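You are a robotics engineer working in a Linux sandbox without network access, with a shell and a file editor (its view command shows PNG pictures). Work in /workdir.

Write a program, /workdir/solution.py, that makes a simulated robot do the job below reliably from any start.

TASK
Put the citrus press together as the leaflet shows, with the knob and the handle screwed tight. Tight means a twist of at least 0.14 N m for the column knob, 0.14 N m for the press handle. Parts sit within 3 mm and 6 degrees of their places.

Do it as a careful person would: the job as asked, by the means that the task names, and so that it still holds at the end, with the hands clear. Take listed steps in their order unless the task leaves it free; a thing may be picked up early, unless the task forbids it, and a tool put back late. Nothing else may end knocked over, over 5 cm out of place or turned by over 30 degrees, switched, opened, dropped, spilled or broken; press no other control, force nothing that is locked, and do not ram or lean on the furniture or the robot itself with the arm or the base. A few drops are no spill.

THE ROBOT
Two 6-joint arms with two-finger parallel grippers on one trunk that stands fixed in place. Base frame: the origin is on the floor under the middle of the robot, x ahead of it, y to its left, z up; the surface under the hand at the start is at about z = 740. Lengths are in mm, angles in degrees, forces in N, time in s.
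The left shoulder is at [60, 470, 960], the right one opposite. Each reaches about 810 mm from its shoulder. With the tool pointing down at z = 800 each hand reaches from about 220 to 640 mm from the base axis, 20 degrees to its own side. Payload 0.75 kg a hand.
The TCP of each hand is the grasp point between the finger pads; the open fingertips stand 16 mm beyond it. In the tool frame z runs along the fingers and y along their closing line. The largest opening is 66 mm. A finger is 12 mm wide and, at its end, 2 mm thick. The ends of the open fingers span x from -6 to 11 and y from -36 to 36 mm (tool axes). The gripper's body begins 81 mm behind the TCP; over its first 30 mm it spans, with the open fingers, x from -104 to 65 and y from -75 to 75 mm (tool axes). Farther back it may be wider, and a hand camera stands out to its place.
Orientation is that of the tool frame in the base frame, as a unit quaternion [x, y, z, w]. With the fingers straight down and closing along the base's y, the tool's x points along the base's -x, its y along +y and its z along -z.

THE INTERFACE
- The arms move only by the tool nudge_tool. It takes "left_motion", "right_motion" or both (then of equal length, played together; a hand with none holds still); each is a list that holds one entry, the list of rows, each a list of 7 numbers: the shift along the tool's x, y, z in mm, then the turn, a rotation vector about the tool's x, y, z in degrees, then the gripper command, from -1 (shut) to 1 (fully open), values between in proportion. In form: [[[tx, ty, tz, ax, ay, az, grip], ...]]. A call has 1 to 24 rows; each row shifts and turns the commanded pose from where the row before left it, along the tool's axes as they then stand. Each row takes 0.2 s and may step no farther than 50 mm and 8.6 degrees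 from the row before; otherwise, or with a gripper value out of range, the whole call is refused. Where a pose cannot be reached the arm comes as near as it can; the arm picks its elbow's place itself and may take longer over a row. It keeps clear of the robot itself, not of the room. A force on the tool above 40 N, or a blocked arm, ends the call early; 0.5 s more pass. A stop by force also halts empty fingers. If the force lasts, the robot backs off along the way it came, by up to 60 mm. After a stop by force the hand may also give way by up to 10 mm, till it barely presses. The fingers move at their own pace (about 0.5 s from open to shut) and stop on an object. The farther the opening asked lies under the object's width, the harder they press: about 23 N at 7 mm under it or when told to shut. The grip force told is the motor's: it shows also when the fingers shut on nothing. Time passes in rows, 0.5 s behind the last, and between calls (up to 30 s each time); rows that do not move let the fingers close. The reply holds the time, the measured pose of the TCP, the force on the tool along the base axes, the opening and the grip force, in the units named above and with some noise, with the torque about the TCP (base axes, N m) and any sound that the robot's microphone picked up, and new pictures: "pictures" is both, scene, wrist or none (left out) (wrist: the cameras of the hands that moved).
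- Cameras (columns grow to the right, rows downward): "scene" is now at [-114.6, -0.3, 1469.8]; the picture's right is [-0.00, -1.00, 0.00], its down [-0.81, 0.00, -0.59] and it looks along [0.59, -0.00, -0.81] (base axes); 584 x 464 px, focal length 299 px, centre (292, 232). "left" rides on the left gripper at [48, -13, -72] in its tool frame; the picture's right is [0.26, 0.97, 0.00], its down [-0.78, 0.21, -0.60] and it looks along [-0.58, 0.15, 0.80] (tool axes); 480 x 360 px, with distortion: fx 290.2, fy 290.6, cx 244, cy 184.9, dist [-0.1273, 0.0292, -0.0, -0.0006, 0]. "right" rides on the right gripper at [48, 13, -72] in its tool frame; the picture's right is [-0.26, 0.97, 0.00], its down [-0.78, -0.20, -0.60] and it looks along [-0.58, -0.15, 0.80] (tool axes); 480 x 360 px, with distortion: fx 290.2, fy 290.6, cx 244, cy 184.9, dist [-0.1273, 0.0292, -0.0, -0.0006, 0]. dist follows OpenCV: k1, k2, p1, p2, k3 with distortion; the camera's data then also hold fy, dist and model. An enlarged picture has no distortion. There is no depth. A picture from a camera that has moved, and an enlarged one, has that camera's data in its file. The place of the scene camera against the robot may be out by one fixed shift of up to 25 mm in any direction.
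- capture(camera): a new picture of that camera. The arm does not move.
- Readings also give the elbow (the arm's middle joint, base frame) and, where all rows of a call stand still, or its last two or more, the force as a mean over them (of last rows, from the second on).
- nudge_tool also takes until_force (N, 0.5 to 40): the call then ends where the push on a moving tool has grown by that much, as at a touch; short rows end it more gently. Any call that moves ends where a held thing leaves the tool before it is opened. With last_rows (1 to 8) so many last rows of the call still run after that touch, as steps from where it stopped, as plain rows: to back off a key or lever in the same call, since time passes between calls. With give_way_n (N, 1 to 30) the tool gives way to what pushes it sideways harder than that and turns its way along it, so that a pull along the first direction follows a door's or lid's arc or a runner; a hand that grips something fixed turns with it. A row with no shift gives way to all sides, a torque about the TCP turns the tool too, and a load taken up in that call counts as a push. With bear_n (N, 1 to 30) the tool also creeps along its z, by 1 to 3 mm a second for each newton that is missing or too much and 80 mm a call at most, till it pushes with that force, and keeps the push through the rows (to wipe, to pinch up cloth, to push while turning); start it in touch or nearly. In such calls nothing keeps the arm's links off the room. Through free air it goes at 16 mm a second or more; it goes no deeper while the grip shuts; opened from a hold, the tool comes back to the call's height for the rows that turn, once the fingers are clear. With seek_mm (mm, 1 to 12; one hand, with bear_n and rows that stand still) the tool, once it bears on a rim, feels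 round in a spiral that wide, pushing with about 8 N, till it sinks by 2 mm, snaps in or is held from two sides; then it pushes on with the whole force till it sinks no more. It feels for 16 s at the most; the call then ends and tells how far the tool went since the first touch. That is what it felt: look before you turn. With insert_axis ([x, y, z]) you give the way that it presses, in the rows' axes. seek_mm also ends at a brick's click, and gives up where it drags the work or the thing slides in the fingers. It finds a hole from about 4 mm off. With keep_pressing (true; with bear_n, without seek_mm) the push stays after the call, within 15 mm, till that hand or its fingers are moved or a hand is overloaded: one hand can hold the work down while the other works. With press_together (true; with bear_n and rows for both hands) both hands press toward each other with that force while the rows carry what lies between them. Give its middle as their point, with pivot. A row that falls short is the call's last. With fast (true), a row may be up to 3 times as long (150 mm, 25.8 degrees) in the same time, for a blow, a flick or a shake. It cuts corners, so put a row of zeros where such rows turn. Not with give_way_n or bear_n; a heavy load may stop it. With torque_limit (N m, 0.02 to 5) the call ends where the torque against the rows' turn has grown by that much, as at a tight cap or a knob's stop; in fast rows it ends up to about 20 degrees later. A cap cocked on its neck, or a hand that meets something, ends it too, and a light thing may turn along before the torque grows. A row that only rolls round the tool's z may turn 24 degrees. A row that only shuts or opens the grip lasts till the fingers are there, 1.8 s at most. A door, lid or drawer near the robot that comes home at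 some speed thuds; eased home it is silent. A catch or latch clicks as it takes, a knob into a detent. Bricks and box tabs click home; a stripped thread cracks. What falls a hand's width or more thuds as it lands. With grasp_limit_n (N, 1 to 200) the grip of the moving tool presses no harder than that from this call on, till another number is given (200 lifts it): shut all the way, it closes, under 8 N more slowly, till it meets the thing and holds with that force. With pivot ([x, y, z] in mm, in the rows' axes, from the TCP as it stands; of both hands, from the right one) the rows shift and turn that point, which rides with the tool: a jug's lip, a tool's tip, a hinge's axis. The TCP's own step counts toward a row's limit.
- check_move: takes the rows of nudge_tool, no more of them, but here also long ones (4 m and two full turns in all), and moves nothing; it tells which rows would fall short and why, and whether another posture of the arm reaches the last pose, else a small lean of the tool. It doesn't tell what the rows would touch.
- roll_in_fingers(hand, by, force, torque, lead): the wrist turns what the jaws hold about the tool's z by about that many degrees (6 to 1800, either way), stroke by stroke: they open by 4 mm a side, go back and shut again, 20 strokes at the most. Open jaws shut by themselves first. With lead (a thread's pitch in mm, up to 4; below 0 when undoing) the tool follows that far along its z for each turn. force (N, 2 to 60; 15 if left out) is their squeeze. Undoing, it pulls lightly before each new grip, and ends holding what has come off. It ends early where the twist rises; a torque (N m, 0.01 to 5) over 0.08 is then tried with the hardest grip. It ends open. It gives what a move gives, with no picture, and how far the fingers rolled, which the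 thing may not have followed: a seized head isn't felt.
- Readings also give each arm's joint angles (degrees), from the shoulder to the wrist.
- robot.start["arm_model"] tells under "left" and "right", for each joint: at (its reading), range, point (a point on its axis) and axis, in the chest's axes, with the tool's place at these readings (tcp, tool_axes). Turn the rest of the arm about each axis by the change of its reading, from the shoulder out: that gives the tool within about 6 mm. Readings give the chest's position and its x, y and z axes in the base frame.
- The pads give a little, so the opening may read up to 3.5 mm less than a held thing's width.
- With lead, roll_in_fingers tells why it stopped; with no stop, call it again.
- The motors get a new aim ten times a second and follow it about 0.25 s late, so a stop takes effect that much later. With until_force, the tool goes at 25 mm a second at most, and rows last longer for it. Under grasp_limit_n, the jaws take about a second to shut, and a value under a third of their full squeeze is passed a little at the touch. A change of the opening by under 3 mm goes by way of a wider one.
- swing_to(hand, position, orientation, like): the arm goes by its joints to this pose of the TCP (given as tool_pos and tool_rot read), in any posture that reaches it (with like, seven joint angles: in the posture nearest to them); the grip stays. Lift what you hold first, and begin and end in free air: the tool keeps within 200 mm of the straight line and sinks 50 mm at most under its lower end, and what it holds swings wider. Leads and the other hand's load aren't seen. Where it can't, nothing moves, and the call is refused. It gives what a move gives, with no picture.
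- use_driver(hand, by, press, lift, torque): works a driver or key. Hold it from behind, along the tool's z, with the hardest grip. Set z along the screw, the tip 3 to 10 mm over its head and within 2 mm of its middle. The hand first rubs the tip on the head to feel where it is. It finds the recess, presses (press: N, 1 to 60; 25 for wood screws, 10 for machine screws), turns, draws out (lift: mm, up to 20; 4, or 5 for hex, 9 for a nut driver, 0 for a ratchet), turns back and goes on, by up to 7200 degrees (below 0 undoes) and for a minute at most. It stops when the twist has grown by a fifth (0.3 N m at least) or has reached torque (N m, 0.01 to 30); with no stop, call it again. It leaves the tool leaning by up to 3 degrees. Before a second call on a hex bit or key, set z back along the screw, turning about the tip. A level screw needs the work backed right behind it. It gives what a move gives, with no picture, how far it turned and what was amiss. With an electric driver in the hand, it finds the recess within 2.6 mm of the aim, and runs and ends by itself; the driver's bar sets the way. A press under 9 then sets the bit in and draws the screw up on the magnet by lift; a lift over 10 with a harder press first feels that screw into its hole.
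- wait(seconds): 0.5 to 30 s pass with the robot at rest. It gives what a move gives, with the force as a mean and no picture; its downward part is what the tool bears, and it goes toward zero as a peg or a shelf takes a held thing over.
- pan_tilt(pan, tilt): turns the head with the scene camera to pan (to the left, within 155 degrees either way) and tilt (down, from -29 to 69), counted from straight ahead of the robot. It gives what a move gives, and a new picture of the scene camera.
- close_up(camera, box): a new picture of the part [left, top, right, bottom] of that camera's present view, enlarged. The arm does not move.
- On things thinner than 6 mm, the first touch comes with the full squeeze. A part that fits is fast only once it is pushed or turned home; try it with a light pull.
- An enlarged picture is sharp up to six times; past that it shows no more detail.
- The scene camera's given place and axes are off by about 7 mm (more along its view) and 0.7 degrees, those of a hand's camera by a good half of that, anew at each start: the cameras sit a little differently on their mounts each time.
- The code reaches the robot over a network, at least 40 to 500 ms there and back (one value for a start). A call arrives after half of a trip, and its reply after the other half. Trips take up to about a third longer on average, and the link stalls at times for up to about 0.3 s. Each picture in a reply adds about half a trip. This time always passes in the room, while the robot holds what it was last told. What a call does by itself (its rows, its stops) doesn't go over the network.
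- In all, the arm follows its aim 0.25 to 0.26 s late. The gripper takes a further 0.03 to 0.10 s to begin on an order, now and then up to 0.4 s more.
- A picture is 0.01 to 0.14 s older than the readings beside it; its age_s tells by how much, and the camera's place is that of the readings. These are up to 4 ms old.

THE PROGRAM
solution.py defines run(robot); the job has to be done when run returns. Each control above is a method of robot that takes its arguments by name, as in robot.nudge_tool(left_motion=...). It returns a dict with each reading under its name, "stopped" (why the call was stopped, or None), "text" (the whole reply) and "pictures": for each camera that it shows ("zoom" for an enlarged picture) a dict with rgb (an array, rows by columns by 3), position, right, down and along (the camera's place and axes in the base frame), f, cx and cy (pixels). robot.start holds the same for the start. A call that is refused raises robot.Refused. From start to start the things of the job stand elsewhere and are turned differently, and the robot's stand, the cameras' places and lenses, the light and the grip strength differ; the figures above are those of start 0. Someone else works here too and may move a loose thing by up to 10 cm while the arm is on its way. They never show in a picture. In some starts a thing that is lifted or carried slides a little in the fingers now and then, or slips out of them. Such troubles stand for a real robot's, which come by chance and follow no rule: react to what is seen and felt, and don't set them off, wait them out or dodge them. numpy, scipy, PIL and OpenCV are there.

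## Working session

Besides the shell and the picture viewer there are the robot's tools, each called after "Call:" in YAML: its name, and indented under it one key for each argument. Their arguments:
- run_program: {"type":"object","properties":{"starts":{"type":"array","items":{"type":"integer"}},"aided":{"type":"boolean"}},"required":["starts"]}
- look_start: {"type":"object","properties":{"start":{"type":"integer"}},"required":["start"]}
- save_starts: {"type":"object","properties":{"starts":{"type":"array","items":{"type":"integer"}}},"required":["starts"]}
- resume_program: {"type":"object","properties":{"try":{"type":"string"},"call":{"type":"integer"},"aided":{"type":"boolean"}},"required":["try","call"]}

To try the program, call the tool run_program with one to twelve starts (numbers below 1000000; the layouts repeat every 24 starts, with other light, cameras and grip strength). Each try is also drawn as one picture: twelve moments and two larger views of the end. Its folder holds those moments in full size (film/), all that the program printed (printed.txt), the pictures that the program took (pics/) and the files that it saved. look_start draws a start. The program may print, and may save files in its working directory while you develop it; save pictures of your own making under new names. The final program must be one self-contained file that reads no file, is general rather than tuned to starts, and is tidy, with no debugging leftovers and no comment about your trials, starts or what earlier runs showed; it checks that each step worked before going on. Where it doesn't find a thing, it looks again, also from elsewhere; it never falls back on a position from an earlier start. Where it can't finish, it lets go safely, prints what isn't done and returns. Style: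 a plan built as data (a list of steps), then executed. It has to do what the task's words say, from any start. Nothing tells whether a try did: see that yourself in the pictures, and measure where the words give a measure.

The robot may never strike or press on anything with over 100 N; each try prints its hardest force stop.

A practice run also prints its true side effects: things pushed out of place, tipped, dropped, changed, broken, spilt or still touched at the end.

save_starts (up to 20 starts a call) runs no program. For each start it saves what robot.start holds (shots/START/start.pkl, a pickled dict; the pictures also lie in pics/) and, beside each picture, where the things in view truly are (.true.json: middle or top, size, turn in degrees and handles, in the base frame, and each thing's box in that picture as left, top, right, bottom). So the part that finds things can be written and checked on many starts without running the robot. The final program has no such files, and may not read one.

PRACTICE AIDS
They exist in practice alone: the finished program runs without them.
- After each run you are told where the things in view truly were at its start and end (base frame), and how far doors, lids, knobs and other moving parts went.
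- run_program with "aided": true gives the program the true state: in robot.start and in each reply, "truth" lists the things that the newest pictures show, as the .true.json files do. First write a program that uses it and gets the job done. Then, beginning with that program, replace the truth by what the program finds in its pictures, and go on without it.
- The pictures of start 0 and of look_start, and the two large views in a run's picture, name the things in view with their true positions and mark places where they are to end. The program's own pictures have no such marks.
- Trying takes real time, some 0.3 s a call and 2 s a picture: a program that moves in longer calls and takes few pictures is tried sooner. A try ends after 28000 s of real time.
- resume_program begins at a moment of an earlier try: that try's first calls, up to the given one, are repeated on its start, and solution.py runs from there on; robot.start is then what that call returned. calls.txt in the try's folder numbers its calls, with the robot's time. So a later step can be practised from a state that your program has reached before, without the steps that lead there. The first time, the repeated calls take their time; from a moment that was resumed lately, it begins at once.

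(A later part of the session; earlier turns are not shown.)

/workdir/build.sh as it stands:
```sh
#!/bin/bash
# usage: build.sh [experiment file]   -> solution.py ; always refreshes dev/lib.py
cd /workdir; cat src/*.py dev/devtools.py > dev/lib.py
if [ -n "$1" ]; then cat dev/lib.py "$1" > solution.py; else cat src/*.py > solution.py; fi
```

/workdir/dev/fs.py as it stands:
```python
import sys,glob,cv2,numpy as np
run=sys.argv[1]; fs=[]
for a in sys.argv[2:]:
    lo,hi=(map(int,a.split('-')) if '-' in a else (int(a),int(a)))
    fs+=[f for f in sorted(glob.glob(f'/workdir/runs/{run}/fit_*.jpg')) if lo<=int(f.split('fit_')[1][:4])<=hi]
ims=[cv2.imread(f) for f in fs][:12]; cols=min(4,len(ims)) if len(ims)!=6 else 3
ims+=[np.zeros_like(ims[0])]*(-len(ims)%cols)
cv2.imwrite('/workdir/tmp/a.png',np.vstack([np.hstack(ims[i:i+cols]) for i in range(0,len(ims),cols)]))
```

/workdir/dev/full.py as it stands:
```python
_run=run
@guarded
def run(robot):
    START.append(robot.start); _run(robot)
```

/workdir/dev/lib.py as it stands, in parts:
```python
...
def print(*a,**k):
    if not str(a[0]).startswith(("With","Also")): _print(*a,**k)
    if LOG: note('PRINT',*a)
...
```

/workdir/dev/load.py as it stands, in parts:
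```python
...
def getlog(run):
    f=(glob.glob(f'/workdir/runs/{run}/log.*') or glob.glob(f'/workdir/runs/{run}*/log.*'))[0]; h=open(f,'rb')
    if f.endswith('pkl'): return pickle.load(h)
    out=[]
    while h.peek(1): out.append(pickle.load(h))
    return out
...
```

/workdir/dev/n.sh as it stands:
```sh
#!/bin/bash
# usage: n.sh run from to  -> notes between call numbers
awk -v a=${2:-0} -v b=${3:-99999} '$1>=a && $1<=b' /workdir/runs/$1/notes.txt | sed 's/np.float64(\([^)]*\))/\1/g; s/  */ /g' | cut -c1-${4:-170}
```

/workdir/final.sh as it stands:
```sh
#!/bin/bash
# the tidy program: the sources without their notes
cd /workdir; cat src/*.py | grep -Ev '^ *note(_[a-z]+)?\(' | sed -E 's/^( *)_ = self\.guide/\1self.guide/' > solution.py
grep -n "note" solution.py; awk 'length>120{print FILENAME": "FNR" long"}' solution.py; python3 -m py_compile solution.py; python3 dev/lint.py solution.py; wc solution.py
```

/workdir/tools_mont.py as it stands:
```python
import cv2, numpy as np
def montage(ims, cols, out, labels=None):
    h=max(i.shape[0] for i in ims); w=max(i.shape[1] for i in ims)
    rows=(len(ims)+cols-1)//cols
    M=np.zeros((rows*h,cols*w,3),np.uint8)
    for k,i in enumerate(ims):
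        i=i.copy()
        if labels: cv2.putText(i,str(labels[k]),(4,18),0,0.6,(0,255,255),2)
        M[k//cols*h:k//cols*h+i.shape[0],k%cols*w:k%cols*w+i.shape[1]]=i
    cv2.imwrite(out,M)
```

```bash
cd /workdir && dev/n.sh 036_start24 542 680 200 | head -70; ls runs/036_start24/film; cat dev/devtools.py
```

```text
542 998s INJECT spring ['follow', 'play', 'send', 'call'] 5 8 [-120.9 -104.8 102. ] [661.7 153. 842.1] 0.0
542 998s PRINT With the spring: the left arm stopped: injected drop.
542 998s trace send < play < follow < guide < slide < lift < pick < fit_part < do
549 1006s PRINT Also, the spring is not in the hand.
558 1017s base 0.62 [-0. -0. 0. -0. -0. 0.]
558 1017s doubt spring 0.52 0.52 [0. 0. 0.]
558 1017s survey leaf61 base72 peg 82 dryi92 hand90 head72 knob70 spri52T91 missing [] cpu 123 real 1269
565 1040s refit spring [43, 45, 42, 42, 46, 50, 52, 47] like 47/46
565 1040s again spring 0.47
565 1040s refit spring [51, 50, 48, 43, 43, 41, 43, 51, 52] like 51/43
576 1065s askew spring 0.50 [719.7 109. 756.7] like 46/52
579 1078s PRINT With the spring: no hand has room to bring the spring to its place.
579 1078s trace plan < fit_part < do
585 1082s base 0.61 [-0. -0. 0. -0. -0. 0.]
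585 1082s doubt spring 0.52 0.49 [ 2.7 -2.2 -0.8]
585 1082s survey leaf61 base72 peg 82 dryi92 hand90 head72 knob70 spri52T91 missing [] cpu 137 real 1338
591 1096s refit spring [54, 53, 45, 44, 44, 45, 50, 51] like 54/49
591 1096s again spring 0.46
591 1096s refit spring [52, 52, 49, 45, 43, 42, 46, 46, 54] like 54/50
602 1121s askew spring 0.54 [720.1 108. 757. ] like 53/54
612 1144s refit spring [51, 51, 52, 47, 44, 42, 46, 46] like 53/46
612 1144s again spring 0.49
612 1144s refit spring [52, 50, 51, 45, 44, 43, 43, 50, 52] like 54/47
615 1157s PRINT With the spring: no hand has room to bring the spring to its place.
615 1157s trace plan < fit_part < do
621 1161s base 0.62 [ 0. 0. 0. -0. -0. -0.]
621 1161s doubt spring 0.52 0.48 [ 2.7 -2. -0.5]
621 1161s survey leaf61 base72 peg 82 dryi92 hand90 head72 knob70 spri52T91 missing [] cpu 155 real 1423
627 1175s refit spring [54, 54, 45, 45, 46, 46, 51, 52] like 52/49
627 1175s again spring 0.49
627 1175s refit spring [54, 50, 50, 45, 44, 43, 43, 46, 54] like 53/49
638 1199s askew spring 0.52 [720.2 107.8 756.7] like 46/52
641 1212s PRINT With the spring: no hand has room to bring the spring to its place.
641 1212s trace plan < fit_part < do
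647 1215s base 0.62 [-0. 0. 0. -0. -0. 0.]
647 1215s doubt spring 0.52 0.5 [ 1.6 -0.1 -0.8]
647 1215s survey leaf61 base72 peg 82 dryi92 hand90 head72 knob70 spri52T91 missing [] cpu 168 real 1487
653 1230s refit spring [51, 50, 46, 45, 40, 45, 50, 51] like 51/45
653 1230s again spring 0.44
653 1230s refit spring [51, 52, 48, 44, 44, 43, 47, 50, 51] like 51/45
664 1255s askew spring 0.55 [720. 108.1 758. ] like 53/57
675 1280s refit spring [50, 52, 54, 49, 45, 41, 47, 48] like 55/49
675 1280s again spring 0.48
675 1280s refit spring [54, 52, 49, 45, 45, 44, 47, 51, 54] like 56/48
678 1292s PRINT With the spring: no hand has room to bring the spring to its place.
678 1292s trace plan < fit_part < do
678 1292s PRINT Giving up: same trouble 4 times
678 1292s STATE failed
678 1292s PRINT Not done: ['spring', 'head', 'knob', 'handle']
678 1292s END cpu 182 real 1568
00_0s.png
01_35s.png
02_85s.png
03_126s.png
04_177s.png
05_308s.png
06_426s.png
07_657s.png
08_768s.png
09_902s.png
10_1118s.png
11_1292s.png


# ======== dev tools
import pickle, time, traceback, os
np.set_printoptions(precision=1,suppress=True,linewidth=190)
LOG=[]; SHEETS=[]; START=[]; CALLS=[0]; NOTEFILE=[]; BEFORE={}; T0=time.time()
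class Rec:
    def __init__(s,robot):
        s._r=robot; s.start=robot.start; s.Refused=robot.Refused; s._f=open('log.stream','wb'); s._keep('start',{},robot.start)
    def _keep(s,name,k,r):
        pickle.dump((name,k,r),s._f); s._f.flush(); LOG.append((name,k,r if name in('start','pan_tilt') else {a:b for a,b in r.items() if a in('t','truth')}))
    def __getattr__(s,name):
        def f(**k):
            try: r=getattr(s._r,name)(**k)
            except s.Refused as e: note('REFUSED',name,e); raise
            s._keep(name,k,r); CALLS[0]+=1
            if r.get('stopped') or r.get('sound'): note('!!',name,r.get('stopped'),r.get('sound')); pass
            return r
        return f
_print=print
def print(*a,**k):
    if not str(a[0]).startswith(("With","Also")): _print(*a,**k)
    if LOG: note('PRINT',*a)
def now(): return next(r['t'] for _,_,r in LOG[::-1] if 't' in r)
def note(*a):
    if not LOG: return
    if not NOTEFILE: NOTEFILE.append(open('notes.txt','w'))
    _print(f'{CALLS[0]} {now():.0f}s',*a,file=NOTEFILE[0],flush=True)
def truth():
    t={}
    for _,_,r in LOG:
        for x in r.get('truth',[]): t[x['name']]=x
    return t
NAMES={'press base':'base','juice cup':'cup','spacer sleeve':'sleeve','ring bracket':'bracket','juice funnel':'funnel','strainer cone':'strainer','coil spring':'spring','press head':'head','column knob':'knob','press handle':'handle','drying ring':'drying ring','peg board':'peg board'}
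def from_truth(tr):
    out={}
    for k,t in tr.items():
        if k=='leaflet': out[k]=Thing(k,shift(*t['centre'][:2],TABLE)@about('z',t['yaw']+90)@shift(-95))
        if k not in NAMES: continue
        n=NAMES[k]; yaw=t['yaw']-(90 if n in('base','bracket','head','peg board') else 0)+(90 if n=='peg board' else 0)
        out[n]=Thing(n,shift(*t['centre'])@about('z',yaw)@about('y',t.get('tilt',0))@shift(*-SHAPES[n].middle))
    return out
def draw(edges,size=460,gamma=.7,focus=None,pad=1.3):
    v=edges[0].view; P=np.concatenate([e.pixels for e in edges]) if focus is None else focus
    if len(P)<2: P=np.array([[0,0],v.size])
    c=(P.min(0)+P.max(0))/2; r=max((P.max(0)-P.min(0)).max()/2*pad,40); k=size/2/r; M=np.array([[k,0,size/2-k*c[0]],[0,k,size/2-k*c[1]]])
    im=cv2.warpAffine((255*(v.rgb[...,::-1]/255.)**gamma).astype(np.uint8),M,(size,size),flags=cv2.INTER_CUBIC)
    for e in edges:
        for p,ss in zip(e.pixels,e.support()): cv2.circle(im,tuple(np.round((M[:,:2]@p+M[:,2])*8).astype(int).tolist()),7,(0,255,255) if ss>.4 else (255,0,255),-1,cv2.LINE_AA,3)
    return im
def sheet(ims,cols,name):
    ims=list(ims)+[np.zeros_like(ims[0])]*(-len(ims)%cols); cv2.imwrite(name,np.vstack([np.hstack(ims[i:i+cols]) for i in range(0,len(ims),cols)]))
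def note_before(doubts):
    BEFORE.clear(); BEFORE.update({t.name:t.pose for t in doubts})
def note_fit(b,things,views,label,extra):
    if not LOG: return
    E=[[Edges(v,v.pose,t.mesh,t.where(v),screens(v,b.others(t.name)),2,300) for t in things] for v in views]
    if label=='sight':
        d=[np.r_[move(t.pose,t.mesh.middle)-move(BEFORE[t.name],t.mesh.middle),np.linalg.norm(to_twist(inverse(BEFORE[t.name])@t.pose)[3:])] for t in things]; extra=f'{extra} moved {d[0]} {d[1]}'
    note(label,things[0].name,extra,'like',*['/'.join(f'{100*likeness([e[i]]):.0f}' for e in E) for i in range(len(things))])
    for j,e in enumerate(E):
        im=draw(e,400); cv2.putText(im,f'{CALLS[0]} {label} {things[0].name} {views[j].side}',(4,16),0,.5,(0,255,0),1); cv2.imwrite(f'fit_{CALLS[0]:04d}_{j}.jpg',im)
def note_survey(b,clues):
    note('survey',' '.join(f'{k[:4]}{t.score*100:.0f}'+(f'T{angle_between(t.pose[:3,2],np.array([0,0,1.])):.0f}' if t.pose[2,2]<.99 else '') for k,t in b.things.items() if k not in b.mounted),'missing',[k for k in LOOKS if k not in b.things],f'cpu {time.process_time():.0f} real {time.time()-T0:.0f}')
def note_plan(step,holds,cost):
    note('PLAN',step.part,*[f'{h.side[0].upper()}{angle_between(h.grip.pose[:3,2],np.array([0,0,-1.])):.0f}w{h.grip.width:.0f}' for h in holds[::2]],f'{cost:.1f}',holds[0].postures[min(4,len(holds[0].postures)-1)])
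SEEN=[]
def note_trouble(b,step,trouble):
    SEEN.append((step.part,str(trouble))); note('trace',' < '.join(f.name for f in traceback.extract_tb(trouble.__traceback__)[::-1]))
    if SEEN.count(SEEN[-1])>=4: raise RuntimeError('same trouble 4 times')
def note_state(b,name):
    while os.path.exists(f'state_{name}.pkl'): name+='+'
    rig=b.rig; lens=[r['pictures']['scene'] for m,_,r in LOG if m=='pan_tilt'] or START[1:]
    d={k:v for k,v in b.__dict__.items() if k not in('rig','arms','things','table','grips','exposed')}
    pickle.dump(dict(errors=rig.calibration.errors,start={k:v for k,v in START[0].items() if k!='truth'},n=CALLS[0],things={k:(t.name,t.pose,t.holder,t.score) for k,t in b.things.items()},
        arms={s:(a.aim,a.opening,a.learnt) for s,a in rig.arms.items()},lens=lens[-1],rest=d,table=b.table.sides,grips={s:g.__dict__ for s,g in b.grips.items()}),open(f'state_{name}.pkl','wb'))
    note('STATE',name)
def restore(robot,state):
    d=pickle.load(open(state,'rb')); START.extend([d['start'],d['lens']]); first=robot.start; robot.start=d['start']; CALLS[0]=d['n']
    rig=Rig(robot); rig.calibration.assume(d['errors']); rig.lenses['scene']=View(d['lens'])
    for s,a in rig.arms.items(): a.aim,a.opening,a.learnt=d['arms'][s]
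    b=Fitter(rig); b.things={k:Thing(*v) for k,v in d['things'].items()}; b.__dict__.update(d['rest']); b.table=Outline.__new__(Outline); b.table.sides=d['table']; b.grips={s:Grip(**g) for s,g in d['grips'].items()}
    return b
def resume(robot,state):
    b=restore(robot,state); b.rig.call('wait',seconds=.5); return b
def guarded(f):
    def run(robot):
        rec=Rec(robot)
        try: f(rec)
        except Exception: note(traceback.format_exc()); print(traceback.format_exc()[-200:])
        note(f'END cpu {time.process_time():.0f} real {time.time()-T0:.0f} rss {__import__("resource").getrusage(0).ru_maxrss//1024}')
    return run
```

View /workdir/runs/036_start24/film.png

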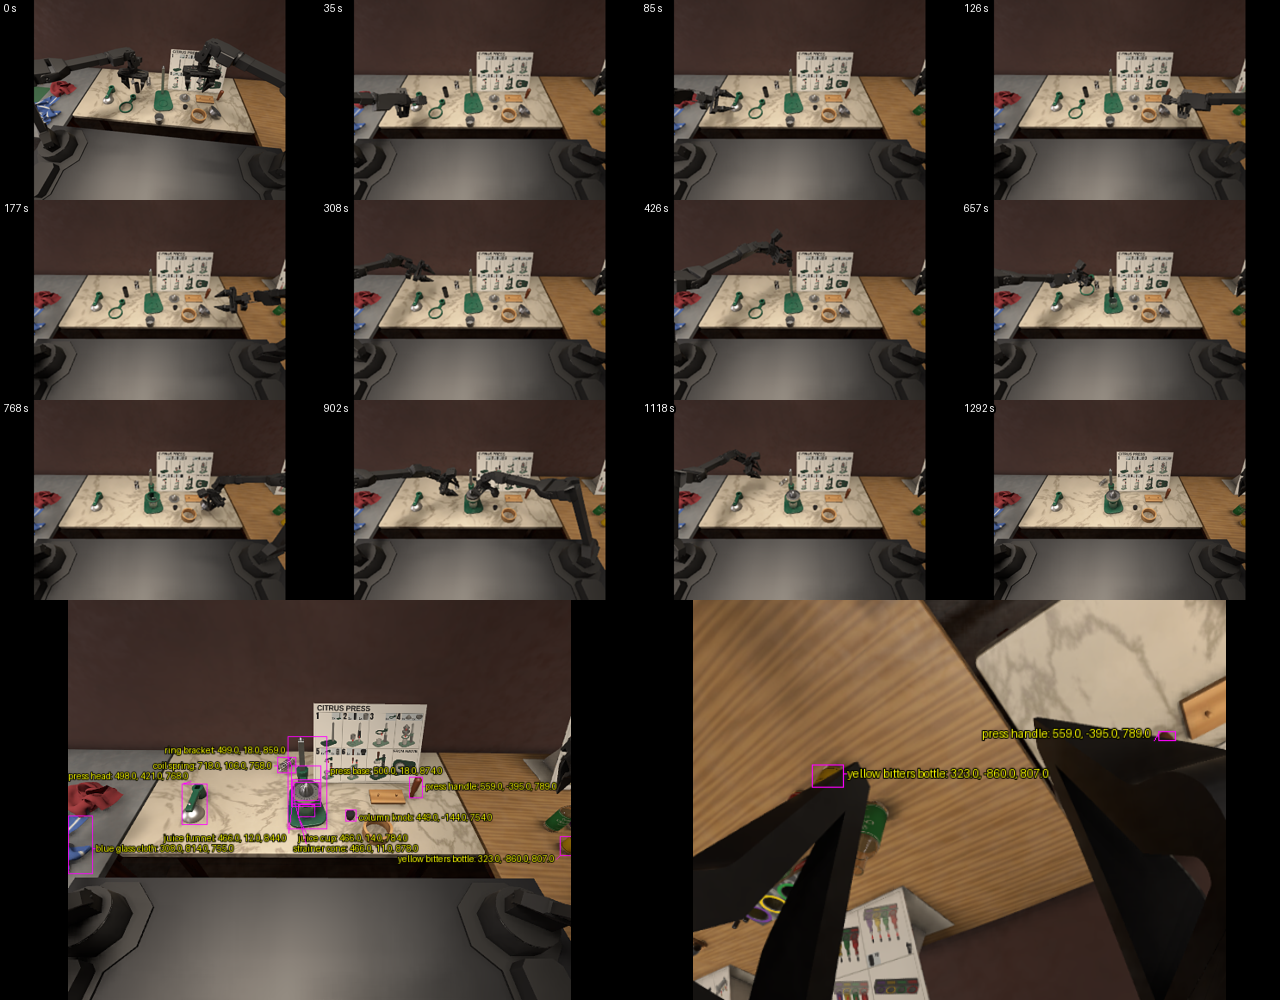

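```bash
cd /workdir && dev/n.sh 036_start42 775 945 200 | head -80; echo; dev/n.sh 036_start45 780 830 200
```

```text
775 1354s INJECT head ['follow', 'play', 'send', 'call'] 6 9 [-106.2 -374.5 88.8] [603.7 480. 828.9] 0.0
775 1354s PRINT With the head: the left arm stopped: injected drop.
775 1354s trace send < play < follow < guide < slide < lift < pick < fit_part < do
782 1361s PRINT Also, the head is not in the hand.
789 1369s base 0.55 [-0.1 0. 0. -0. -0. -0. ]
789 1369s doubt knob 0.58 0.59 [-0.1 -0. 0.1]
789 1369s survey leaf65 base74 peg 71 dryi61 hand87 knob58T180 head73 missing [] cpu 188 real 1696
795 1380s refit head [72] like 72/65
797 1384s PLAN head L60w22 0.1 [ -3. 39.7 115.2 -8.9 -35.3 4.3]
805 1395s refit head [58] like 41/62
805 1395s approach moved [-0.6 -0. 0. ]
809 1403s at grip [ 0.4 0.8 -0.5 -0.3 -0. 0.1]
810 1405s gap 23.7 22
811 1407s slide [-3.4 0.4 -7.4]
812 1410s slide [-1.4 -0.7 -6.4]
816 1412s refit head [46] like 24/60
816 1412s refit head [46, 6, 12, 29, 10, 35, 34, 35, 41] like 27/60
816 1412s in hand [-0.1 0.3 1.1 -0.2 0.3 -0.5]
816 1412s bring [ 62.1 7.9 114. -78. 45.8 106.7] [ 62.1 2.1 106.6 -66.5 49.9 89.7]
823 1423s refit head [39] like 29/48
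823 1423s refit head [40, 10, 22, 9, 19, 32, 32, 34, 39] like 28/49
823 1423s refit head [40, 12, 11, 10, 14, 17, 2, 5, 9, 10, 11, 9, 8, 5, 5] like 27/49
823 1423s in hand [-0.6 0.1 0.1 -1.9 -0.5 0.9]
830 1433s sight head [-0.6 -1.5 69.8 -2.1 0.6 1. ] moved [-0.3 -0.1 -0.4 0.5] [-0.1 0.2 -0.4 0.1] like 41/49/17 7/44/0
835 1437s sight head [-0.2 1.1 53.9 0.6 0.4 -0.3] moved [ 0.2 -0.1 0.3 0.9] [-0.1 0.4 0.2 0.1] like 46/35/20 3/40/0
836 1440s aim [-0.4 -0. -4.6]
837 1442s entry [ 0. -0.6 -1.9]
841 1443s sight head [-0.5 0.5 36.3 0.2 0. 0.4] moved [0.2 0.3 0.2 0.3] [-0. 0.1 0. 0.1] like 53/42/23 20/26/0
842 1447s slide [-0. -0.3 3.1]
848 1452s sight head [-0.1 -0.1 1.5 0.1 0.9 0.3] moved [-0.2 -0.5 0. 0.8] [ 0.2 -0.6 -0.5 0.1] like 41/65 35/27
848 1452s STATE head_on
856 1467s base 0.55 [ 0.3 0.4 0.1 -0. 0. -0.2]
856 1467s doubt knob 0.58 0.58 [-0.1 0. 0. ]
856 1467s survey leaf65 base74 peg 71 dryi61 hand87 knob58T180 missing [] cpu 194 real 1810
862 1476s refit knob [66] like 61/67
862 1476s again knob 0.54
862 1476s refit knob [65, 65] like 61/66
864 1483s PLAN knob R162w32 R120w24 R102w32 13.7 [39.3 48.2 75.6 7. 72.8 21.2]
871 1499s refit knob [71] like 67/53
871 1499s approach moved [0. 0.4 0.5]
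874 1505s at grip [-0. 0.1 1.1 -0. 0. -0.1]
875 1507s gap 32.4 32.5
876 1509s slide [ 0.5 -0.3 0. ]
877 1512s slide [-0.3 -0.4 -0.6]
881 1514s refit knob [59] like 49/54
881 1514s in hand [ 1.1 -0.3 -0. 0.4 0.3 0.5]
881 1514s bring [ 52.9 47.6 77.3 10.2 39.1 150.4] [ 52.9 41.7 76.6 9. 45.5 152. ]
886 1523s refit knob [59] like 53/34
886 1523s in hand [-0.4 -0.2 0.1 -0.6 0.2 0.1]
900 1546s base 0.54 [ 0.1 -0.1 0. -0. -0. 0.1]
900 1546s doubt knob 0.58 0.73 [-0. -0.5 -0. ]
900 1546s survey leaf65 base74 peg 71 dryi61 hand87 knob73T180 missing [] cpu 203 real 1896
907 1562s refit knob [69] like 63/64
907 1562s again knob 0.7
907 1562s refit knob [69, 69] like 63/65
914 1574s base 0.54 [ 0.1 0.1 0.1 -0. -0.1 -0.1]
914 1574s survey leaf65 base74 peg 71 dryi61 hand87 knob73T180 missing [] cpu 207 real 1922
920 1582s refit strainer [59, 59, 43, 35, 36] like 60/52
922 1582s sight strainer [ 1. -2.4 0. 0.5 0.9 -0. ] moved [ 0.2 -0. 0.1 0.9] [ 0.1 -0.2 -1. 0.5] like 57/49 56/48
924 1588s PRINT With the strainer: no hand has room to bring the strainer to its place.
924 1588s trace plan < fit_part < do
930 1602s base 0.55 [ 0. -0.1 0. -0. -0. 0. ]
930 1602s survey leaf65 base74 peg 71 dryi61 hand87 knob73T180 missing [] cpu 219 real 1958
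936 1610s refit strainer [61, 60, 61, 40, 35] like 56/52
938 1610s sight strainer [ 1. -2.4 0. 0.4 0.9 0. ] moved [ 0.1 -0.1 -0.2 0.1] [ 0.1 -0.2 -0.8 0.5] like 60/52 54/49
940 1617s PRINT With the strainer: no hand has room to bring the strainer to its place.
940 1617s trace plan < fit_part < do

787 1275s refit handle [81] like 74/84
787 1275s approach moved [-0.4 -0.1 -0.1]
792 1285s at grip [ 0.1 -0. 0.3 0.1 -0.1 -0. ]
793 1286s gap 23.6 26
794 1288s slide [-0.5 -0.4 0.7]
795 1291s slide [ 0.6 0.8 -0.4]
799 1293s refit handle [16] like 16/7
799 1293s refit handle [26, 12, 14, 29, 29, 12, 26, 25, 20] like 14/8
799 1293s refit handle [28, 12, 11, 13, 19, 18, 22, 19, 12, 14, 9, 28, 32, 25, 20] like 38/14
799 1293s in hand [ 29.1 0.9 6.9 -1.1 -11. 2.7]
805 1306s PRINT With the handle: the handle slid in the fingers.
805 1306s trace pick < fit_part < do
815 1318s base 0.6 [-0.1 0. 0. 0. 0. -0. ]
815 1318s gone handle 0.0 0.84
815 1318s survey leaf69 base74 peg 79 dryi92 hand73T88 missing [] cpu 112 real 1642
821 1328s refit handle [74] like 75/62
823 1334s PRINT With the handle: no hand has room to bring the handle to its place.
823 1334s trace plan < fit_part < do
829 1338s base 0.62 [ 0.3 -0.1 0.1 0. 0. 0.1]
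829 1338s survey leaf69 base74 peg 79 dryi92 hand73T88 missing [] cpu 114 real 1659
```

```bash
cd /workdir && dev/n.sh 036_start45 770 800 200 | head; python3 dev/fs.py 036_start45 787 799 821; dev/n.sh 036_start42 0 2000 200 | grep -i "strainer\|centre"; tail -30 runs/036_start42/printed.txt
```

```text
771 1246s base 0.61 [-0.3 0.1 0. 0. 0. -0.1]
771 1246s survey leaf69 base74 peg 79 dryi92 hand84 missing [] cpu 109 real 1583
777 1256s refit handle [91] like 86/87
779 1263s PLAN handle R66w26 0.0 [ 11.4 36.3 127.2 -5. -49.6 1.5]
787 1275s refit handle [81] like 74/84
787 1275s approach moved [-0.4 -0.1 -0.1]
792 1285s at grip [ 0.1 -0. 0.3 0.1 -0.1 -0. ]
793 1286s gap 23.6 26
794 1288s slide [-0.5 -0.4 0.7]
795 1291s slide [ 0.6 0.8 -0.4]
226 425s centre [ 0.3 -0.1] -0.2
577 1045s centre [0.8 1. ] -1.8
579 1049s centre [ 0.1 -0.7] -2.0
581 1053s centre [-0.4 -0.7] -1.6
583 1056s centre [-0.2 -0.4] -2.1
601 1088s refit strainer [80] like 74/72
603 1094s PLAN strainer R36w46 1.5 [ 36. 48.5 81.7 49.9 39. -92.2]
610 1107s refit strainer [71] like 61/76
621 1124s refit strainer [62] like 49/66
627 1135s refit strainer [58] like 46/59
634 1143s sight strainer [-1.6 0.7 31.5 -0.4 -0.8 -0. ] moved [ 0.4 -0.3 0. 1.4] [-0.5 -0.2 -0.8 0.7] like 57/51/38 42/51/20
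639 1147s sight strainer [-0.5 -0.7 20.9 0. -0.5 0. ] moved [-0.2 -0.1 0.1 1.7] [ 0.1 -0.2 -0.3 0.3] like 55/53/42 47/51/28
645 1153s sight strainer [-1.3 -2.6 13.9 -1.2 0.5 0. ] moved [ 0.3 -0.1 -0.2 2.4] [ 0. 0. -0.2 0.2] like 53/53/34 46/41/25
650 1157s sight strainer [-0.1 0.5 20.3 0.6 -0. -0. ] moved [-0.1 0.1 0.1 0.3] [ 0. -0.3 0. 0.1] like 56/56/37 49/50/28
656 1164s sight strainer [-1.4 -2.2 13.9 -1.1 0.7 0. ] moved [ 0.1 -0.2 -0.2 1. ] [ 0.1 0.1 -0.2 0.1] like 59/54/31 47/37/25
661 1168s sight strainer [ 1.2 0.7 21.7 0.3 0.5 -0. ] moved [-0.1 0.3 0.4 0.3] [-0.1 -0.1 0.3 0.1] like 53/55/39 48/54/34
667 1174s sight strainer [ 1.6 0.7 4. 0.2 -0.3 -0. ] moved [ 0.1 -0. -0.3 0.4] [ 0.1 -0. -0.2 0.1] like 41/53/28 44/51/22
669 1178s centre [0.7 0.8] 0.2
671 1182s centre [-0.4 -0.7] 0.2
673 1186s centre [0.4 0.2] 0.7
679 1192s sight strainer [-0.5 0.3 0.2 -0.1 0.5 -0. ] moved [ 0.3 -0.3 -0.6 0.3] [ 0.3 -0.2 -0.2 0.1] like 54/52 57/58
679 1192s STATE strainer_on
920 1582s refit strainer [59, 59, 43, 35, 36] like 60/52
922 1582s sight strainer [ 1. -2.4 0. 0.5 0.9 -0. ] moved [ 0.2 -0. 0.1 0.9] [ 0.1 -0.2 -1. 0.5] like 57/49 56/48
924 1588s PRINT With the strainer: no hand has room to bring the strainer to its place.
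936 1610s refit strainer [61, 60, 61, 40, 35] like 56/52
938 1610s sight strainer [ 1. -2.4 0. 0.4 0.9 0. ] moved [ 0.1 -0.1 -0.2 0.1] [ 0.1 -0.2 -0.8 0.5] like 60/52 54/49
940 1617s PRINT With the strainer: no hand has room to bring the strainer to its place.
952 1639s refit strainer [60, 60, 44, 26, 35] like 61/55
954 1639s sight strainer [ 1. -2.4 -0. 0.5 0.9 -0. ] moved [ 0.2 -0.1 0.1 0.1] [ 0.1 -0.2 -1. 0.5] like 56/52 52/48
956 1645s PRINT With the strainer: no hand has room to bring the strainer to its place.
968 1669s refit strainer [61, 62, 47, 34, 33] like 61/48
970 1669s sight strainer [ 0.9 -2.5 -0.5 0.7 0.9 -0. ] moved [0.1 0. 0. 0.4] [-0.2 -0.3 -0.5 0.5] like 61/48 56/45
972 1677s PRINT With the strainer: no hand has room to bring the strainer to its place.
972 1677s PRINT Not done: ['strainer', 'knob', 'handle']
Giving up: same trouble 4 times
Not done: ['strainer', 'knob', 'handle']
```

View /workdir/tmp/a.png

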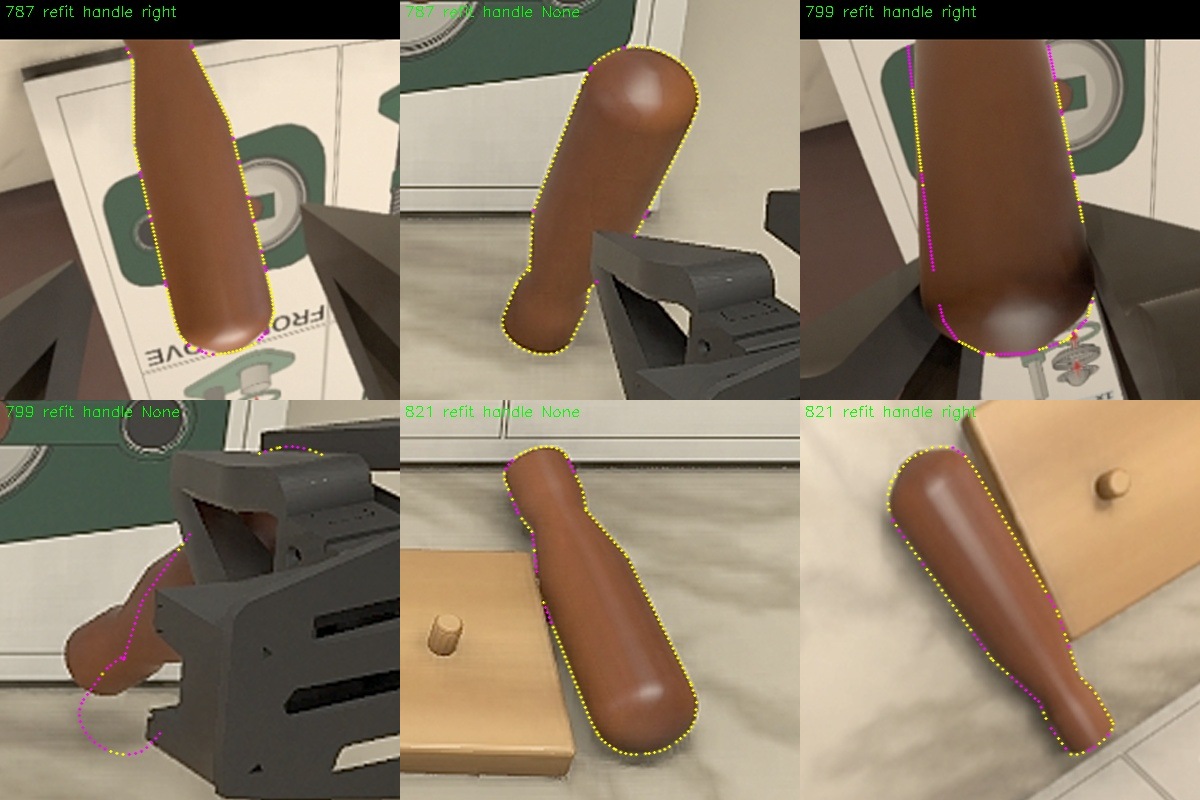

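```bash
cd /workdir/dev && cat load.py slides.py | head -80; cat k1.py | head -40; ls -la ../runs/036_start45/log.stream ../runs/036_start42/log.stream
```

```text
import pickle,sys,time,os,glob
sys.path.insert(0,'/workdir/dev'); sys.path.insert(0,'/workdir')
from lib import *
from tools_mont import montage
np.set_printoptions(precision=2,suppress=True,linewidth=170)
class Fake:
    def __init__(s,start): s.start=start
def getlog(run):
    f=(glob.glob(f'/workdir/runs/{run}/log.*') or glob.glob(f'/workdir/runs/{run}*/log.*'))[0]; h=open(f,'rb')
    if f.endswith('pkl'): return pickle.load(h)
    out=[]
    while h.peek(1): out.append(pickle.load(h))
    return out
def load(run,calibrate=True):
    LOG=getlog(run); run=os.path.basename(glob.glob(f'/workdir/runs/{run}*')[0])
    rig=Rig(Fake(LOG[0][2])); cal=rig.calibration
    scene=[];looks=[];truth={}
    for i,(n,k,r) in enumerate(LOG):
        if 'left_tool_pos' in r:
            for a in rig.arms.values(): a.read(r)
        for t in r.get('truth',[]): truth.setdefault(t['name'],t)
        if n=='start': continue
        for cam,p in r.get('pictures',{}).items():
            v=View(p); v.index=i; v.kind=cam
            if cam=='zoom': cam=k['camera']
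            if cam!='scene': looks.append(v)
            elif v.kind=='zoom': scene.append(v)
            rig.placed(v,cam)
    f=f'/workdir/runs/{run}/cal.npy'
    if calibrate and os.path.exists(f): cal.assume(np.load(f))
    elif calibrate:
        t=time.time(); g=cal.adjust(scene[:3],looks[:50] if run.startswith('004') else looks[:12 if run<'008' else 16]); np.save(f,cal.errors); print(run,g,round(time.time()-t,1),'s')
    for v in scene+looks: cal.place(v)
    return cal,scene,looks,truth
def trace(run,side):
    """per call: commanded joints per row and reading after"""
    LOG=getlog(run); rig=Rig(Fake(LOG[0][2])); a=rig.arms[side]; aim=a.reading; out=[]
    for i,(n,k,r) in enumerate(LOG):
        aims=None
        if n=='swing_to' and k['hand']==side: aim=np.array(k['like'])[JOINTS]; aims=[aim]
        if n=='nudge_tool' and side+'_motion' in k:
            aims=[]
            for row in k[side+'_motion'][0]: aim=a.told_chain.solve(a.told_chain.tool(aim)@from_twist(row[:6]),aim); aims.append(aim)
        if 'left_tool_pos' in r: a.read(r); out.append((i,n,r['t'],aims,aim,a.reading,r))
    return out
def gam(v,g=.7): return (255*(v.rgb[...,::-1]/255.)**g).astype(np.uint8)
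import sys,glob,re
for f in sorted(glob.glob(f'/workdir/runs/{sys.argv[1]}*/notes.txt')):
    out=[];part=None;prev=None
    for l in open(f):
        w=l.split()
        if len(w)<3: continue
        if w[2]=='PLAN': part=w[3]+':'+w[4]
        if w[2]=='slide':
            z=float(re.findall(r'[-\d.]+',l.split('slide')[1])[2])
            if prev!='slide': out.append(f'| {part}' if prev in('sight',) else None)
            if out[-1] is not None: out.append(f'{z:.0f}')
        prev=w[2]
    print(f.split('/')[3][4:],*[o for o in out if o and not any(k in o for k in ('xx',))])
from load import *
import lib
def views_of(run,state,calls):
    LOG=getlog(run); b=restore(Fake(LOG[0][2]),f'/workdir/runs/{run}/state_{state}.pkl'); rig=b.rig; out={}
    for i,(n,k,r) in enumerate(LOG):
        if 'left_tool_pos' in r:
            for a in rig.arms.values(): a.read(r)
        if i in calls:
            for cam,p in r.get('pictures',{}).items(): out[i]=rig.placed(View(p),k['camera'])
    return b,out
if __name__=='__main__':
    data=[]
    for run in ('025_start1','025_start3','025_start0'):
        n=[int(l.split()[0]) for l in open(f'/workdir/runs/{run}/notes.txt') if 'sight knob' in l and l.split('like')[1].split()[0].count('/')==2][3:5]
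        for c in n:
            b,v=views_of(run,'head_on',range(c-2,c+1)); data.append((b,list(v.values())))
    print(len(data))
    def make(p):
        rs,zs,rk,z0,z1,rt,h,rb=p
        return Mesh([lathe([(0,0),(rs,0),(rs,zs),(rb,zs),(rk,z0),(rk,z1),(rt,h),(0,h)])])
    for b,v in data:
        head=b.things['head']; k=Thing('knob',head.pose@shift(-.5,0,54)); b.things['knob']=k
        fit({k:doubt(k.pose,3,3,2,1),head:doubt(head.pose,2,1,.5,.5)},v,b.things.values(),(12,6,3,2))
    def score(p,show=False):
        SHAPES['knob']=make(p); s=[]; ims=[]
        for b,v in data:
            k=Thing('knob',b.things['knob'].pose); head=Thing('head',b.things['head'].pose)
            e=fit({k:doubt(k.pose,3,3,2,1),head:doubt(head.pose,2,1,.5,.5)},v,[],(4,2),250); s.append(likeness(e[k]))
            if show: ims+=[draw([x],400) for x in e[k]]; print(to_twist(inverse(head.pose)@k.pose),likeness(e[k]),likeness(e[head]))
        if show: sheet(ims[:12],4,'/workdir/tmp/a.png')
        return np.mean(s)
    for prof in ([(11.8,0),(11.8,14),(15,14),(16,15.4),(16,26.6),(14.8,28.4),(0,28.4)],[(11.8,0),(11.8,14.6),(16,14.6),(16,28),(0,28)],
        [(11.8,0),(11.8,14.3),(15.4,14.3),(16,15.4),(16,26.4),(14.8,28.2),(0,28.2)],[(11.8,0),(11.8,14.3),(15.4,14.3),(16,15.4),(16,26.8),(15.2,28.2),(0,28.2)],[(11.4,0),(11.8,1),(11.8,14.1),(15.2,14.1),(16,15.4),(16,26.6),(15,28.3),(0,28.3)]):
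        make=lambda p: Mesh([lathe([(0,0),*p])]); print(score(prof))
    score(prof,True)
-rw-r--r-- 1 agent agent 211210883 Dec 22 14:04 ../runs/036_start42/log.stream
-rw-r--r-- 1 agent agent 182432198 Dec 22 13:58 ../runs/036_start45/log.stream
```

```bash
cd /workdir && cat src/40_fit.py; sed -n 1,135p src/30_shape.py | grep -n "def \|class "
```

```text
# ---------------------------------------------------------------- fitting shapes to pictures

class Edges:
    """A shape's contour points in one view, and the picture's edges found beside them."""

    def __init__(self, view, camera, mesh, pose, screens, reach, count):
        self.seen = inverse(camera) @ pose
        points, along = mesh.contour(view, self.seen, count)
        pixels = view.pixels(move(self.seen, points))
        shown = view.inside(pixels, 4)
        for screen, where in screens:
            back = inverse(where)
            shown[shown] = ~screen.hides(move(back, camera[:3, 3]), move(back @ pose, points[shown]))
        self.view, self.total = view, len(points)
        self.points, self.pixels = points[shown], pixels[shown]
        self.along = unit(view.pixels(move(self.seen, self.points + 0.1 * along[shown])) - self.pixels)
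        self.across = self.along[:, ::-1] * [1, -1]
        self.steps = np.arange(-reach - 1.5, reach + 1.6, 0.5)
        self.strength = np.zeros((len(self.points), len(self.steps)))
        self.found = self.strength + self.steps
        if len(self.points):
            self.search()

    def search(self):
        line = self.pixels[:, None] + self.steps[:, None] * self.across[:, None]
        slope = [sum(self.view.sample(image, line + d * self.along[:, None]) for d in (-1, 0, 1)) / 3
                 for image in self.view.slopes]
        cross, beside = (np.linalg.norm(np.einsum("knsc,nk->nsc", slope, v), axis=-1)
                         for v in (self.across, self.along))
        before, after = np.roll(cross, 1, 1), np.roll(cross, -1, 1)
        peak = (cross > before) & (cross >= after) & (cross > 2 * beside) & self.view.inside(line)
        peak[:, [0, -1]] = False
        faint = 0.07 * self.view.sample(self.view.light, line).mean(-1) + 0.002
        self.strength = peak * cross ** 2 / (cross ** 2 + faint ** 2)
        self.found += peak * 0.25 * (after - before) / np.maximum(2 * cross - before - after, 1e-9)

    def offsets(self, local):
        """How far the points, given in the camera's axes, have come from where they were sampled."""
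        return ((self.view.pixels(local) - self.pixels) * self.across).sum(-1)

    def pull(self, offsets, width):
        """Each point's distance to the edges near it, and the trust that this deserves."""
        gap = self.found - offsets[:, None]
        vote = self.strength ** 2 * np.exp(-0.5 * (gap / width) ** 2)
        total = vote.sum(1)
        return (vote * gap).sum(1) / (total + 1e-9), total / (total + 0.15)

    def support(self, width=1.0):
        """For each point, how clearly the picture has an edge right there."""
        return (self.strength * np.exp(-0.5 * (self.found / width) ** 2)).max(1)


@dataclass(eq=False)
class Thing:
    """A shape and its pose: in the base frame, or in the tool frame of the arm that holds it."""

    name: str
    pose: np.ndarray
    holder: str = None
    score: float = 0.0      # how well the pictures bore it out when it was found

    @property
    def mesh(self):
        return SHAPES[self.name]

    def frame(self, view):
        return np.eye(4) if self.holder is None else view.frames[self.holder][2]

    def where(self, view):
        return self.frame(view) @ self.pose


def screens(view, things):
    """Meshes and poses of all that may hide something in this view."""
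    found = [(thing.mesh, thing.where(view)) for thing in things]
    for side, frames in view.frames.items():
        found += arm_pieces(frames, view.hands[side][1])[:2 if side == view.side else 4]
    return found


def doubt(pose, aside, up, lean, turn):
    """How far a pose may be off, sideways and upward in the room, as a matrix that gives twists."""
    return np.kron(np.eye(2), pose[:3, :3].T) @ np.diag([aside, aside, up, lean, lean, turn])


def fit(doubts, views, others=(), reaches=(8, 4, 2), count=400):
    """Move things, each as far as its doubt allows, till their contours lie on the pictures' edges.

    Each camera may give a little too, so that what one picture shows side by side is measured
    more finely than the calibration would allow. Returns each thing's edges in each view.
    """
    things = list(doubts)
    cameras = [view.pose for view in views]
    give = [np.diag([1.0] * 3 + [0.15] * 3 if view.side else [1.0] * 3 + [0.03] * 3) for view in views]
    prior = 4 * np.linalg.inv(block_diag(*[d @ d.T for d in [*doubts.values(), *give]]))
    anchors = inverse(np.array([thing.pose for thing in things] + cameras))
    probes = np.array([from_twist(d) for d in 0.01 * np.eye(6)])

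    def find_edges(reach):
        return {(i, j): Edges(view, cameras[j], thing.mesh, thing.where(view),
                              screens(view, {*things, *others} - {thing}), reach, count)
                for i, thing in enumerate(things) for j, view in enumerate(views)}

    for reach in reaches:
        found = {key: edges for key, edges in find_edges(reach).items() if len(edges.points)}
        for width in np.geomspace(0.7 * reach, max(0.6, 0.2 * reach), 5):
            known = prior.copy()
            drive = -prior @ to_twist(anchors @ [*[thing.pose for thing in things], *cameras]).ravel()
            for (i, j), edges in found.items():
                seen = inverse(cameras[j]) @ things[i].where(views[j])
                varied = np.concatenate([[seen], seen @ probes, inverse(probes) @ seen])
                offsets = edges.offsets(move(varied, edges.points))
                gap, trust = edges.pull(offsets[0], width)
                slope = (offsets[1:] - offsets[0]) / 0.01
                weighted = slope * trust / (0.7 + 0.5 * width) ** 2
                index = np.r_[6 * i + np.arange(6), 6 * (len(things) + j) + np.arange(6)]
                known[np.ix_(index, index)] += weighted @ slope.T
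                drive[index] += weighted @ gap
            steps = [from_twist(step) for step in np.linalg.solve(known, drive).reshape(-1, 6)]
            for thing, step in zip(things, steps):
                thing.pose = thing.pose @ step
            cameras = [camera @ step for camera, step in zip(cameras, steps[len(things):])]
    found = find_edges(reaches[-1])
    return {thing: [found[i, j] for j in range(len(views))] for i, thing in enumerate(things)}


3:def lathe(profile, x=0.0, sides=40):
9:def tube(inner, outer, z, x=0.0):
14:def loft(*sections):
20:def box(x, y, z):
24:def capped(rings):
29:def slab(corners, z):
42:def coil(radius, wire, course):
51:class Mesh:
54:    def __init__(self, solids, spacing=4.0):
80:    def skin(self):
90:    def resting(self, tilt=0, way=0):
95:    def hides(self, eye, points, slack=1.0):
109:    def contour(self, view, seen, count):
127:    def silhouette(self, view, pose):
```

```bash
cd /workdir && ./build.sh dev/full.py && ./final.sh >/dev/null; cd dev && cat > u1.py <<'E'
from load import *
def walk(run,name,lo=0,hi=1e9):
    LOG=getlog(run); base=None; last=None
    for i,(n,k,r) in enumerate(LOG):
        T={t['name']:t for t in r.get('truth',[])}
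        base=T.get('press base',base)
        if name in T and lo<=i<=hi:
            t=T[name]; a=np.radians(base['yaw']-90); R=np.array([[np.cos(a),np.sin(a)],[-np.sin(a),np.cos(a)]])
            s=f"{t['centre']} tilt {t.get('tilt')} yaw {t['yaw']} rel {R@(np.array(t['centre'][:2])-base['centre'][:2])} base {base['centre']} {base['yaw']}"
            if s!=last: print(i,s)
            last=s
if __name__=='__main__':
    walk('036_start42','strainer cone',660); walk('036_start42','juice funnel',660); walk('036_start45','press handle',770,830)
E
python3 u1.py
```

```text
660 [357.0, 135.0, 899.0] tilt 2 yaw 66.0 rel [37.34  0.2 ] base [394.0, 130.0, 874.0] -98.0
662 [357.0, 135.0, 894.0] tilt 1 yaw 66.0 rel [37.34  0.2 ] base [394.0, 130.0, 874.0] -98.0
663 [357.0, 134.0, 881.0] tilt 1 yaw 66.0 rel [37.2   1.19] base [394.0, 130.0, 874.0] -98.0
664 [357.0, 135.0, 881.0] tilt 1 yaw 66.0 rel [37.34  0.2 ] base [394.0, 130.0, 874.0] -98.0
666 [358.0, 135.0, 881.0] tilt 1 yaw 66.0 rel [36.35  0.06] base [394.0, 130.0, 874.0] -98.0
668 [359.0, 135.0, 878.0] tilt 1 yaw 67.0 rel [35.36 -0.08] base [394.0, 130.0, 874.0] -98.0
669 [360.0, 136.0, 877.0] tilt 2 yaw 67.0 rel [34.5  -1.21] base [394.0, 130.0, 874.0] -98.0
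670 [359.0, 134.0, 882.0] tilt 1 yaw 67.0 rel [35.22  0.91] base [394.0, 130.0, 874.0] -98.0
671 [359.0, 134.0, 877.0] tilt 1 yaw 67.0 rel [35.22  0.91] base [394.0, 130.0, 874.0] -98.0
672 [359.0, 133.0, 878.0] tilt 1 yaw 67.0 rel [35.08  1.9 ] base [394.0, 130.0, 874.0] -98.0
673 [360.0, 135.0, 878.0] tilt 2 yaw 67.0 rel [34.36 -0.22] base [394.0, 130.0, 874.0] -98.0
674 [360.0, 134.0, 878.0] tilt 1 yaw 67.0 rel [34.23  0.77] base [394.0, 130.0, 874.0] -98.0
739 [360.0, 135.0, 879.0] tilt 0 yaw 67.0 rel [34.36 -0.22] base [394.0, 130.0, 874.0] -98.0
741 [360.0, 135.0, 878.0] tilt 1 yaw 67.0 rel [34.36 -0.22] base [394.0, 130.0, 874.0] -98.0
819 [359.0, 130.0, 879.0] tilt 2 yaw 67.0 rel [34.23  0.77] base [393.0, 126.0, 875.0] -98.0
820 [359.0, 138.0, 878.0] tilt 1 yaw 67.0 rel [35.77 -3.05] base [394.0, 130.0, 874.0] -98.0
660 [359.0, 135.0, 844.0] tilt 1 yaw -109.0 rel [35.36 -0.08] base [394.0, 130.0, 874.0] -98.0
663 [359.0, 134.0, 844.0] tilt 1 yaw -109.0 rel [35.22  0.91] base [394.0, 130.0, 874.0] -98.0
668 [359.0, 135.0, 844.0] tilt 1 yaw -109.0 rel [35.36 -0.08] base [394.0, 130.0, 874.0] -98.0
669 [360.0, 135.0, 844.0] tilt 2 yaw -109.0 rel [34.36 -0.22] base [394.0, 130.0, 874.0] -98.0
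670 [360.0, 135.0, 844.0] tilt 1 yaw -109.0 rel [34.36 -0.22] base [394.0, 130.0, 874.0] -98.0
671 [359.0, 135.0, 844.0] tilt 1 yaw -109.0 rel [35.36 -0.08] base [394.0, 130.0, 874.0] -98.0
739 [359.0, 135.0, 846.0] tilt 0 yaw -109.0 rel [35.36 -0.08] base [394.0, 130.0, 874.0] -98.0
740 [359.0, 135.0, 845.0] tilt 0 yaw -109.0 rel [35.36 -0.08] base [394.0, 130.0, 874.0] -98.0
741 [359.0, 135.0, 844.0] tilt 1 yaw -109.0 rel [35.36 -0.08] base [394.0, 130.0, 874.0] -98.0
819 [359.0, 131.0, 846.0] tilt 2 yaw -109.0 rel [34.36 -0.22] base [393.0, 126.0, 875.0] -98.0
820 [360.0, 136.0, 844.0] tilt 1 yaw -110.0 rel [34.5  -1.21] base [394.0, 130.0, 874.0] -98.0
842 [359.0, 136.0, 845.0] tilt 1 yaw -110.0 rel [35.49 -1.07] base [394.0, 130.0, 874.0] -98.0
843 [360.0, 136.0, 845.0] tilt 1 yaw -110.0 rel [34.5  -1.21] base [394.0, 130.0, 874.0] -98.0
770 [544.0, -360.0, 789.0] tilt 0 yaw 25.0 rel [-73.48 431.35] base [463.0, 70.0, 874.0] -89.0
794 [542.0, -360.0, 788.0] tilt 27 yaw 31.0 rel [-71.48 431.31] base [463.0, 70.0, 874.0] -89.0
795 [543.0, -359.0, 815.0] tilt 27 yaw 31.0 rel [-72.5  430.33] base [463.0, 70.0, 874.0] -89.0
798 [543.0, -359.0, 815.0] tilt 26 yaw 31.0 rel [-72.5  430.33] base [463.0, 70.0, 874.0] -89.0
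800 [544.0, -360.0, 796.0] tilt 27 yaw 31.0 rel [-73.48 431.35] base [463.0, 70.0, 874.0] -89.0
801 [544.0, -360.0, 788.0] tilt 27 yaw 31.0 rel [-73.48 431.35] base [463.0, 70.0, 874.0] -89.0
802 [548.0, -358.0, 788.0] tilt 25 yaw 31.0 rel [-77.52 429.42] base [463.0, 70.0, 874.0] -89.0
804 [527.0, -323.0, 753.0] tilt 87 yaw -99.0 rel [-57.13 394.06] base [463.0, 70.0, 874.0] -89.0
805 [524.0, -303.0, 752.0] tilt 89 yaw -83.0 rel [-54.48 374.01] base [463.0, 70.0, 874.0] -89.0
```

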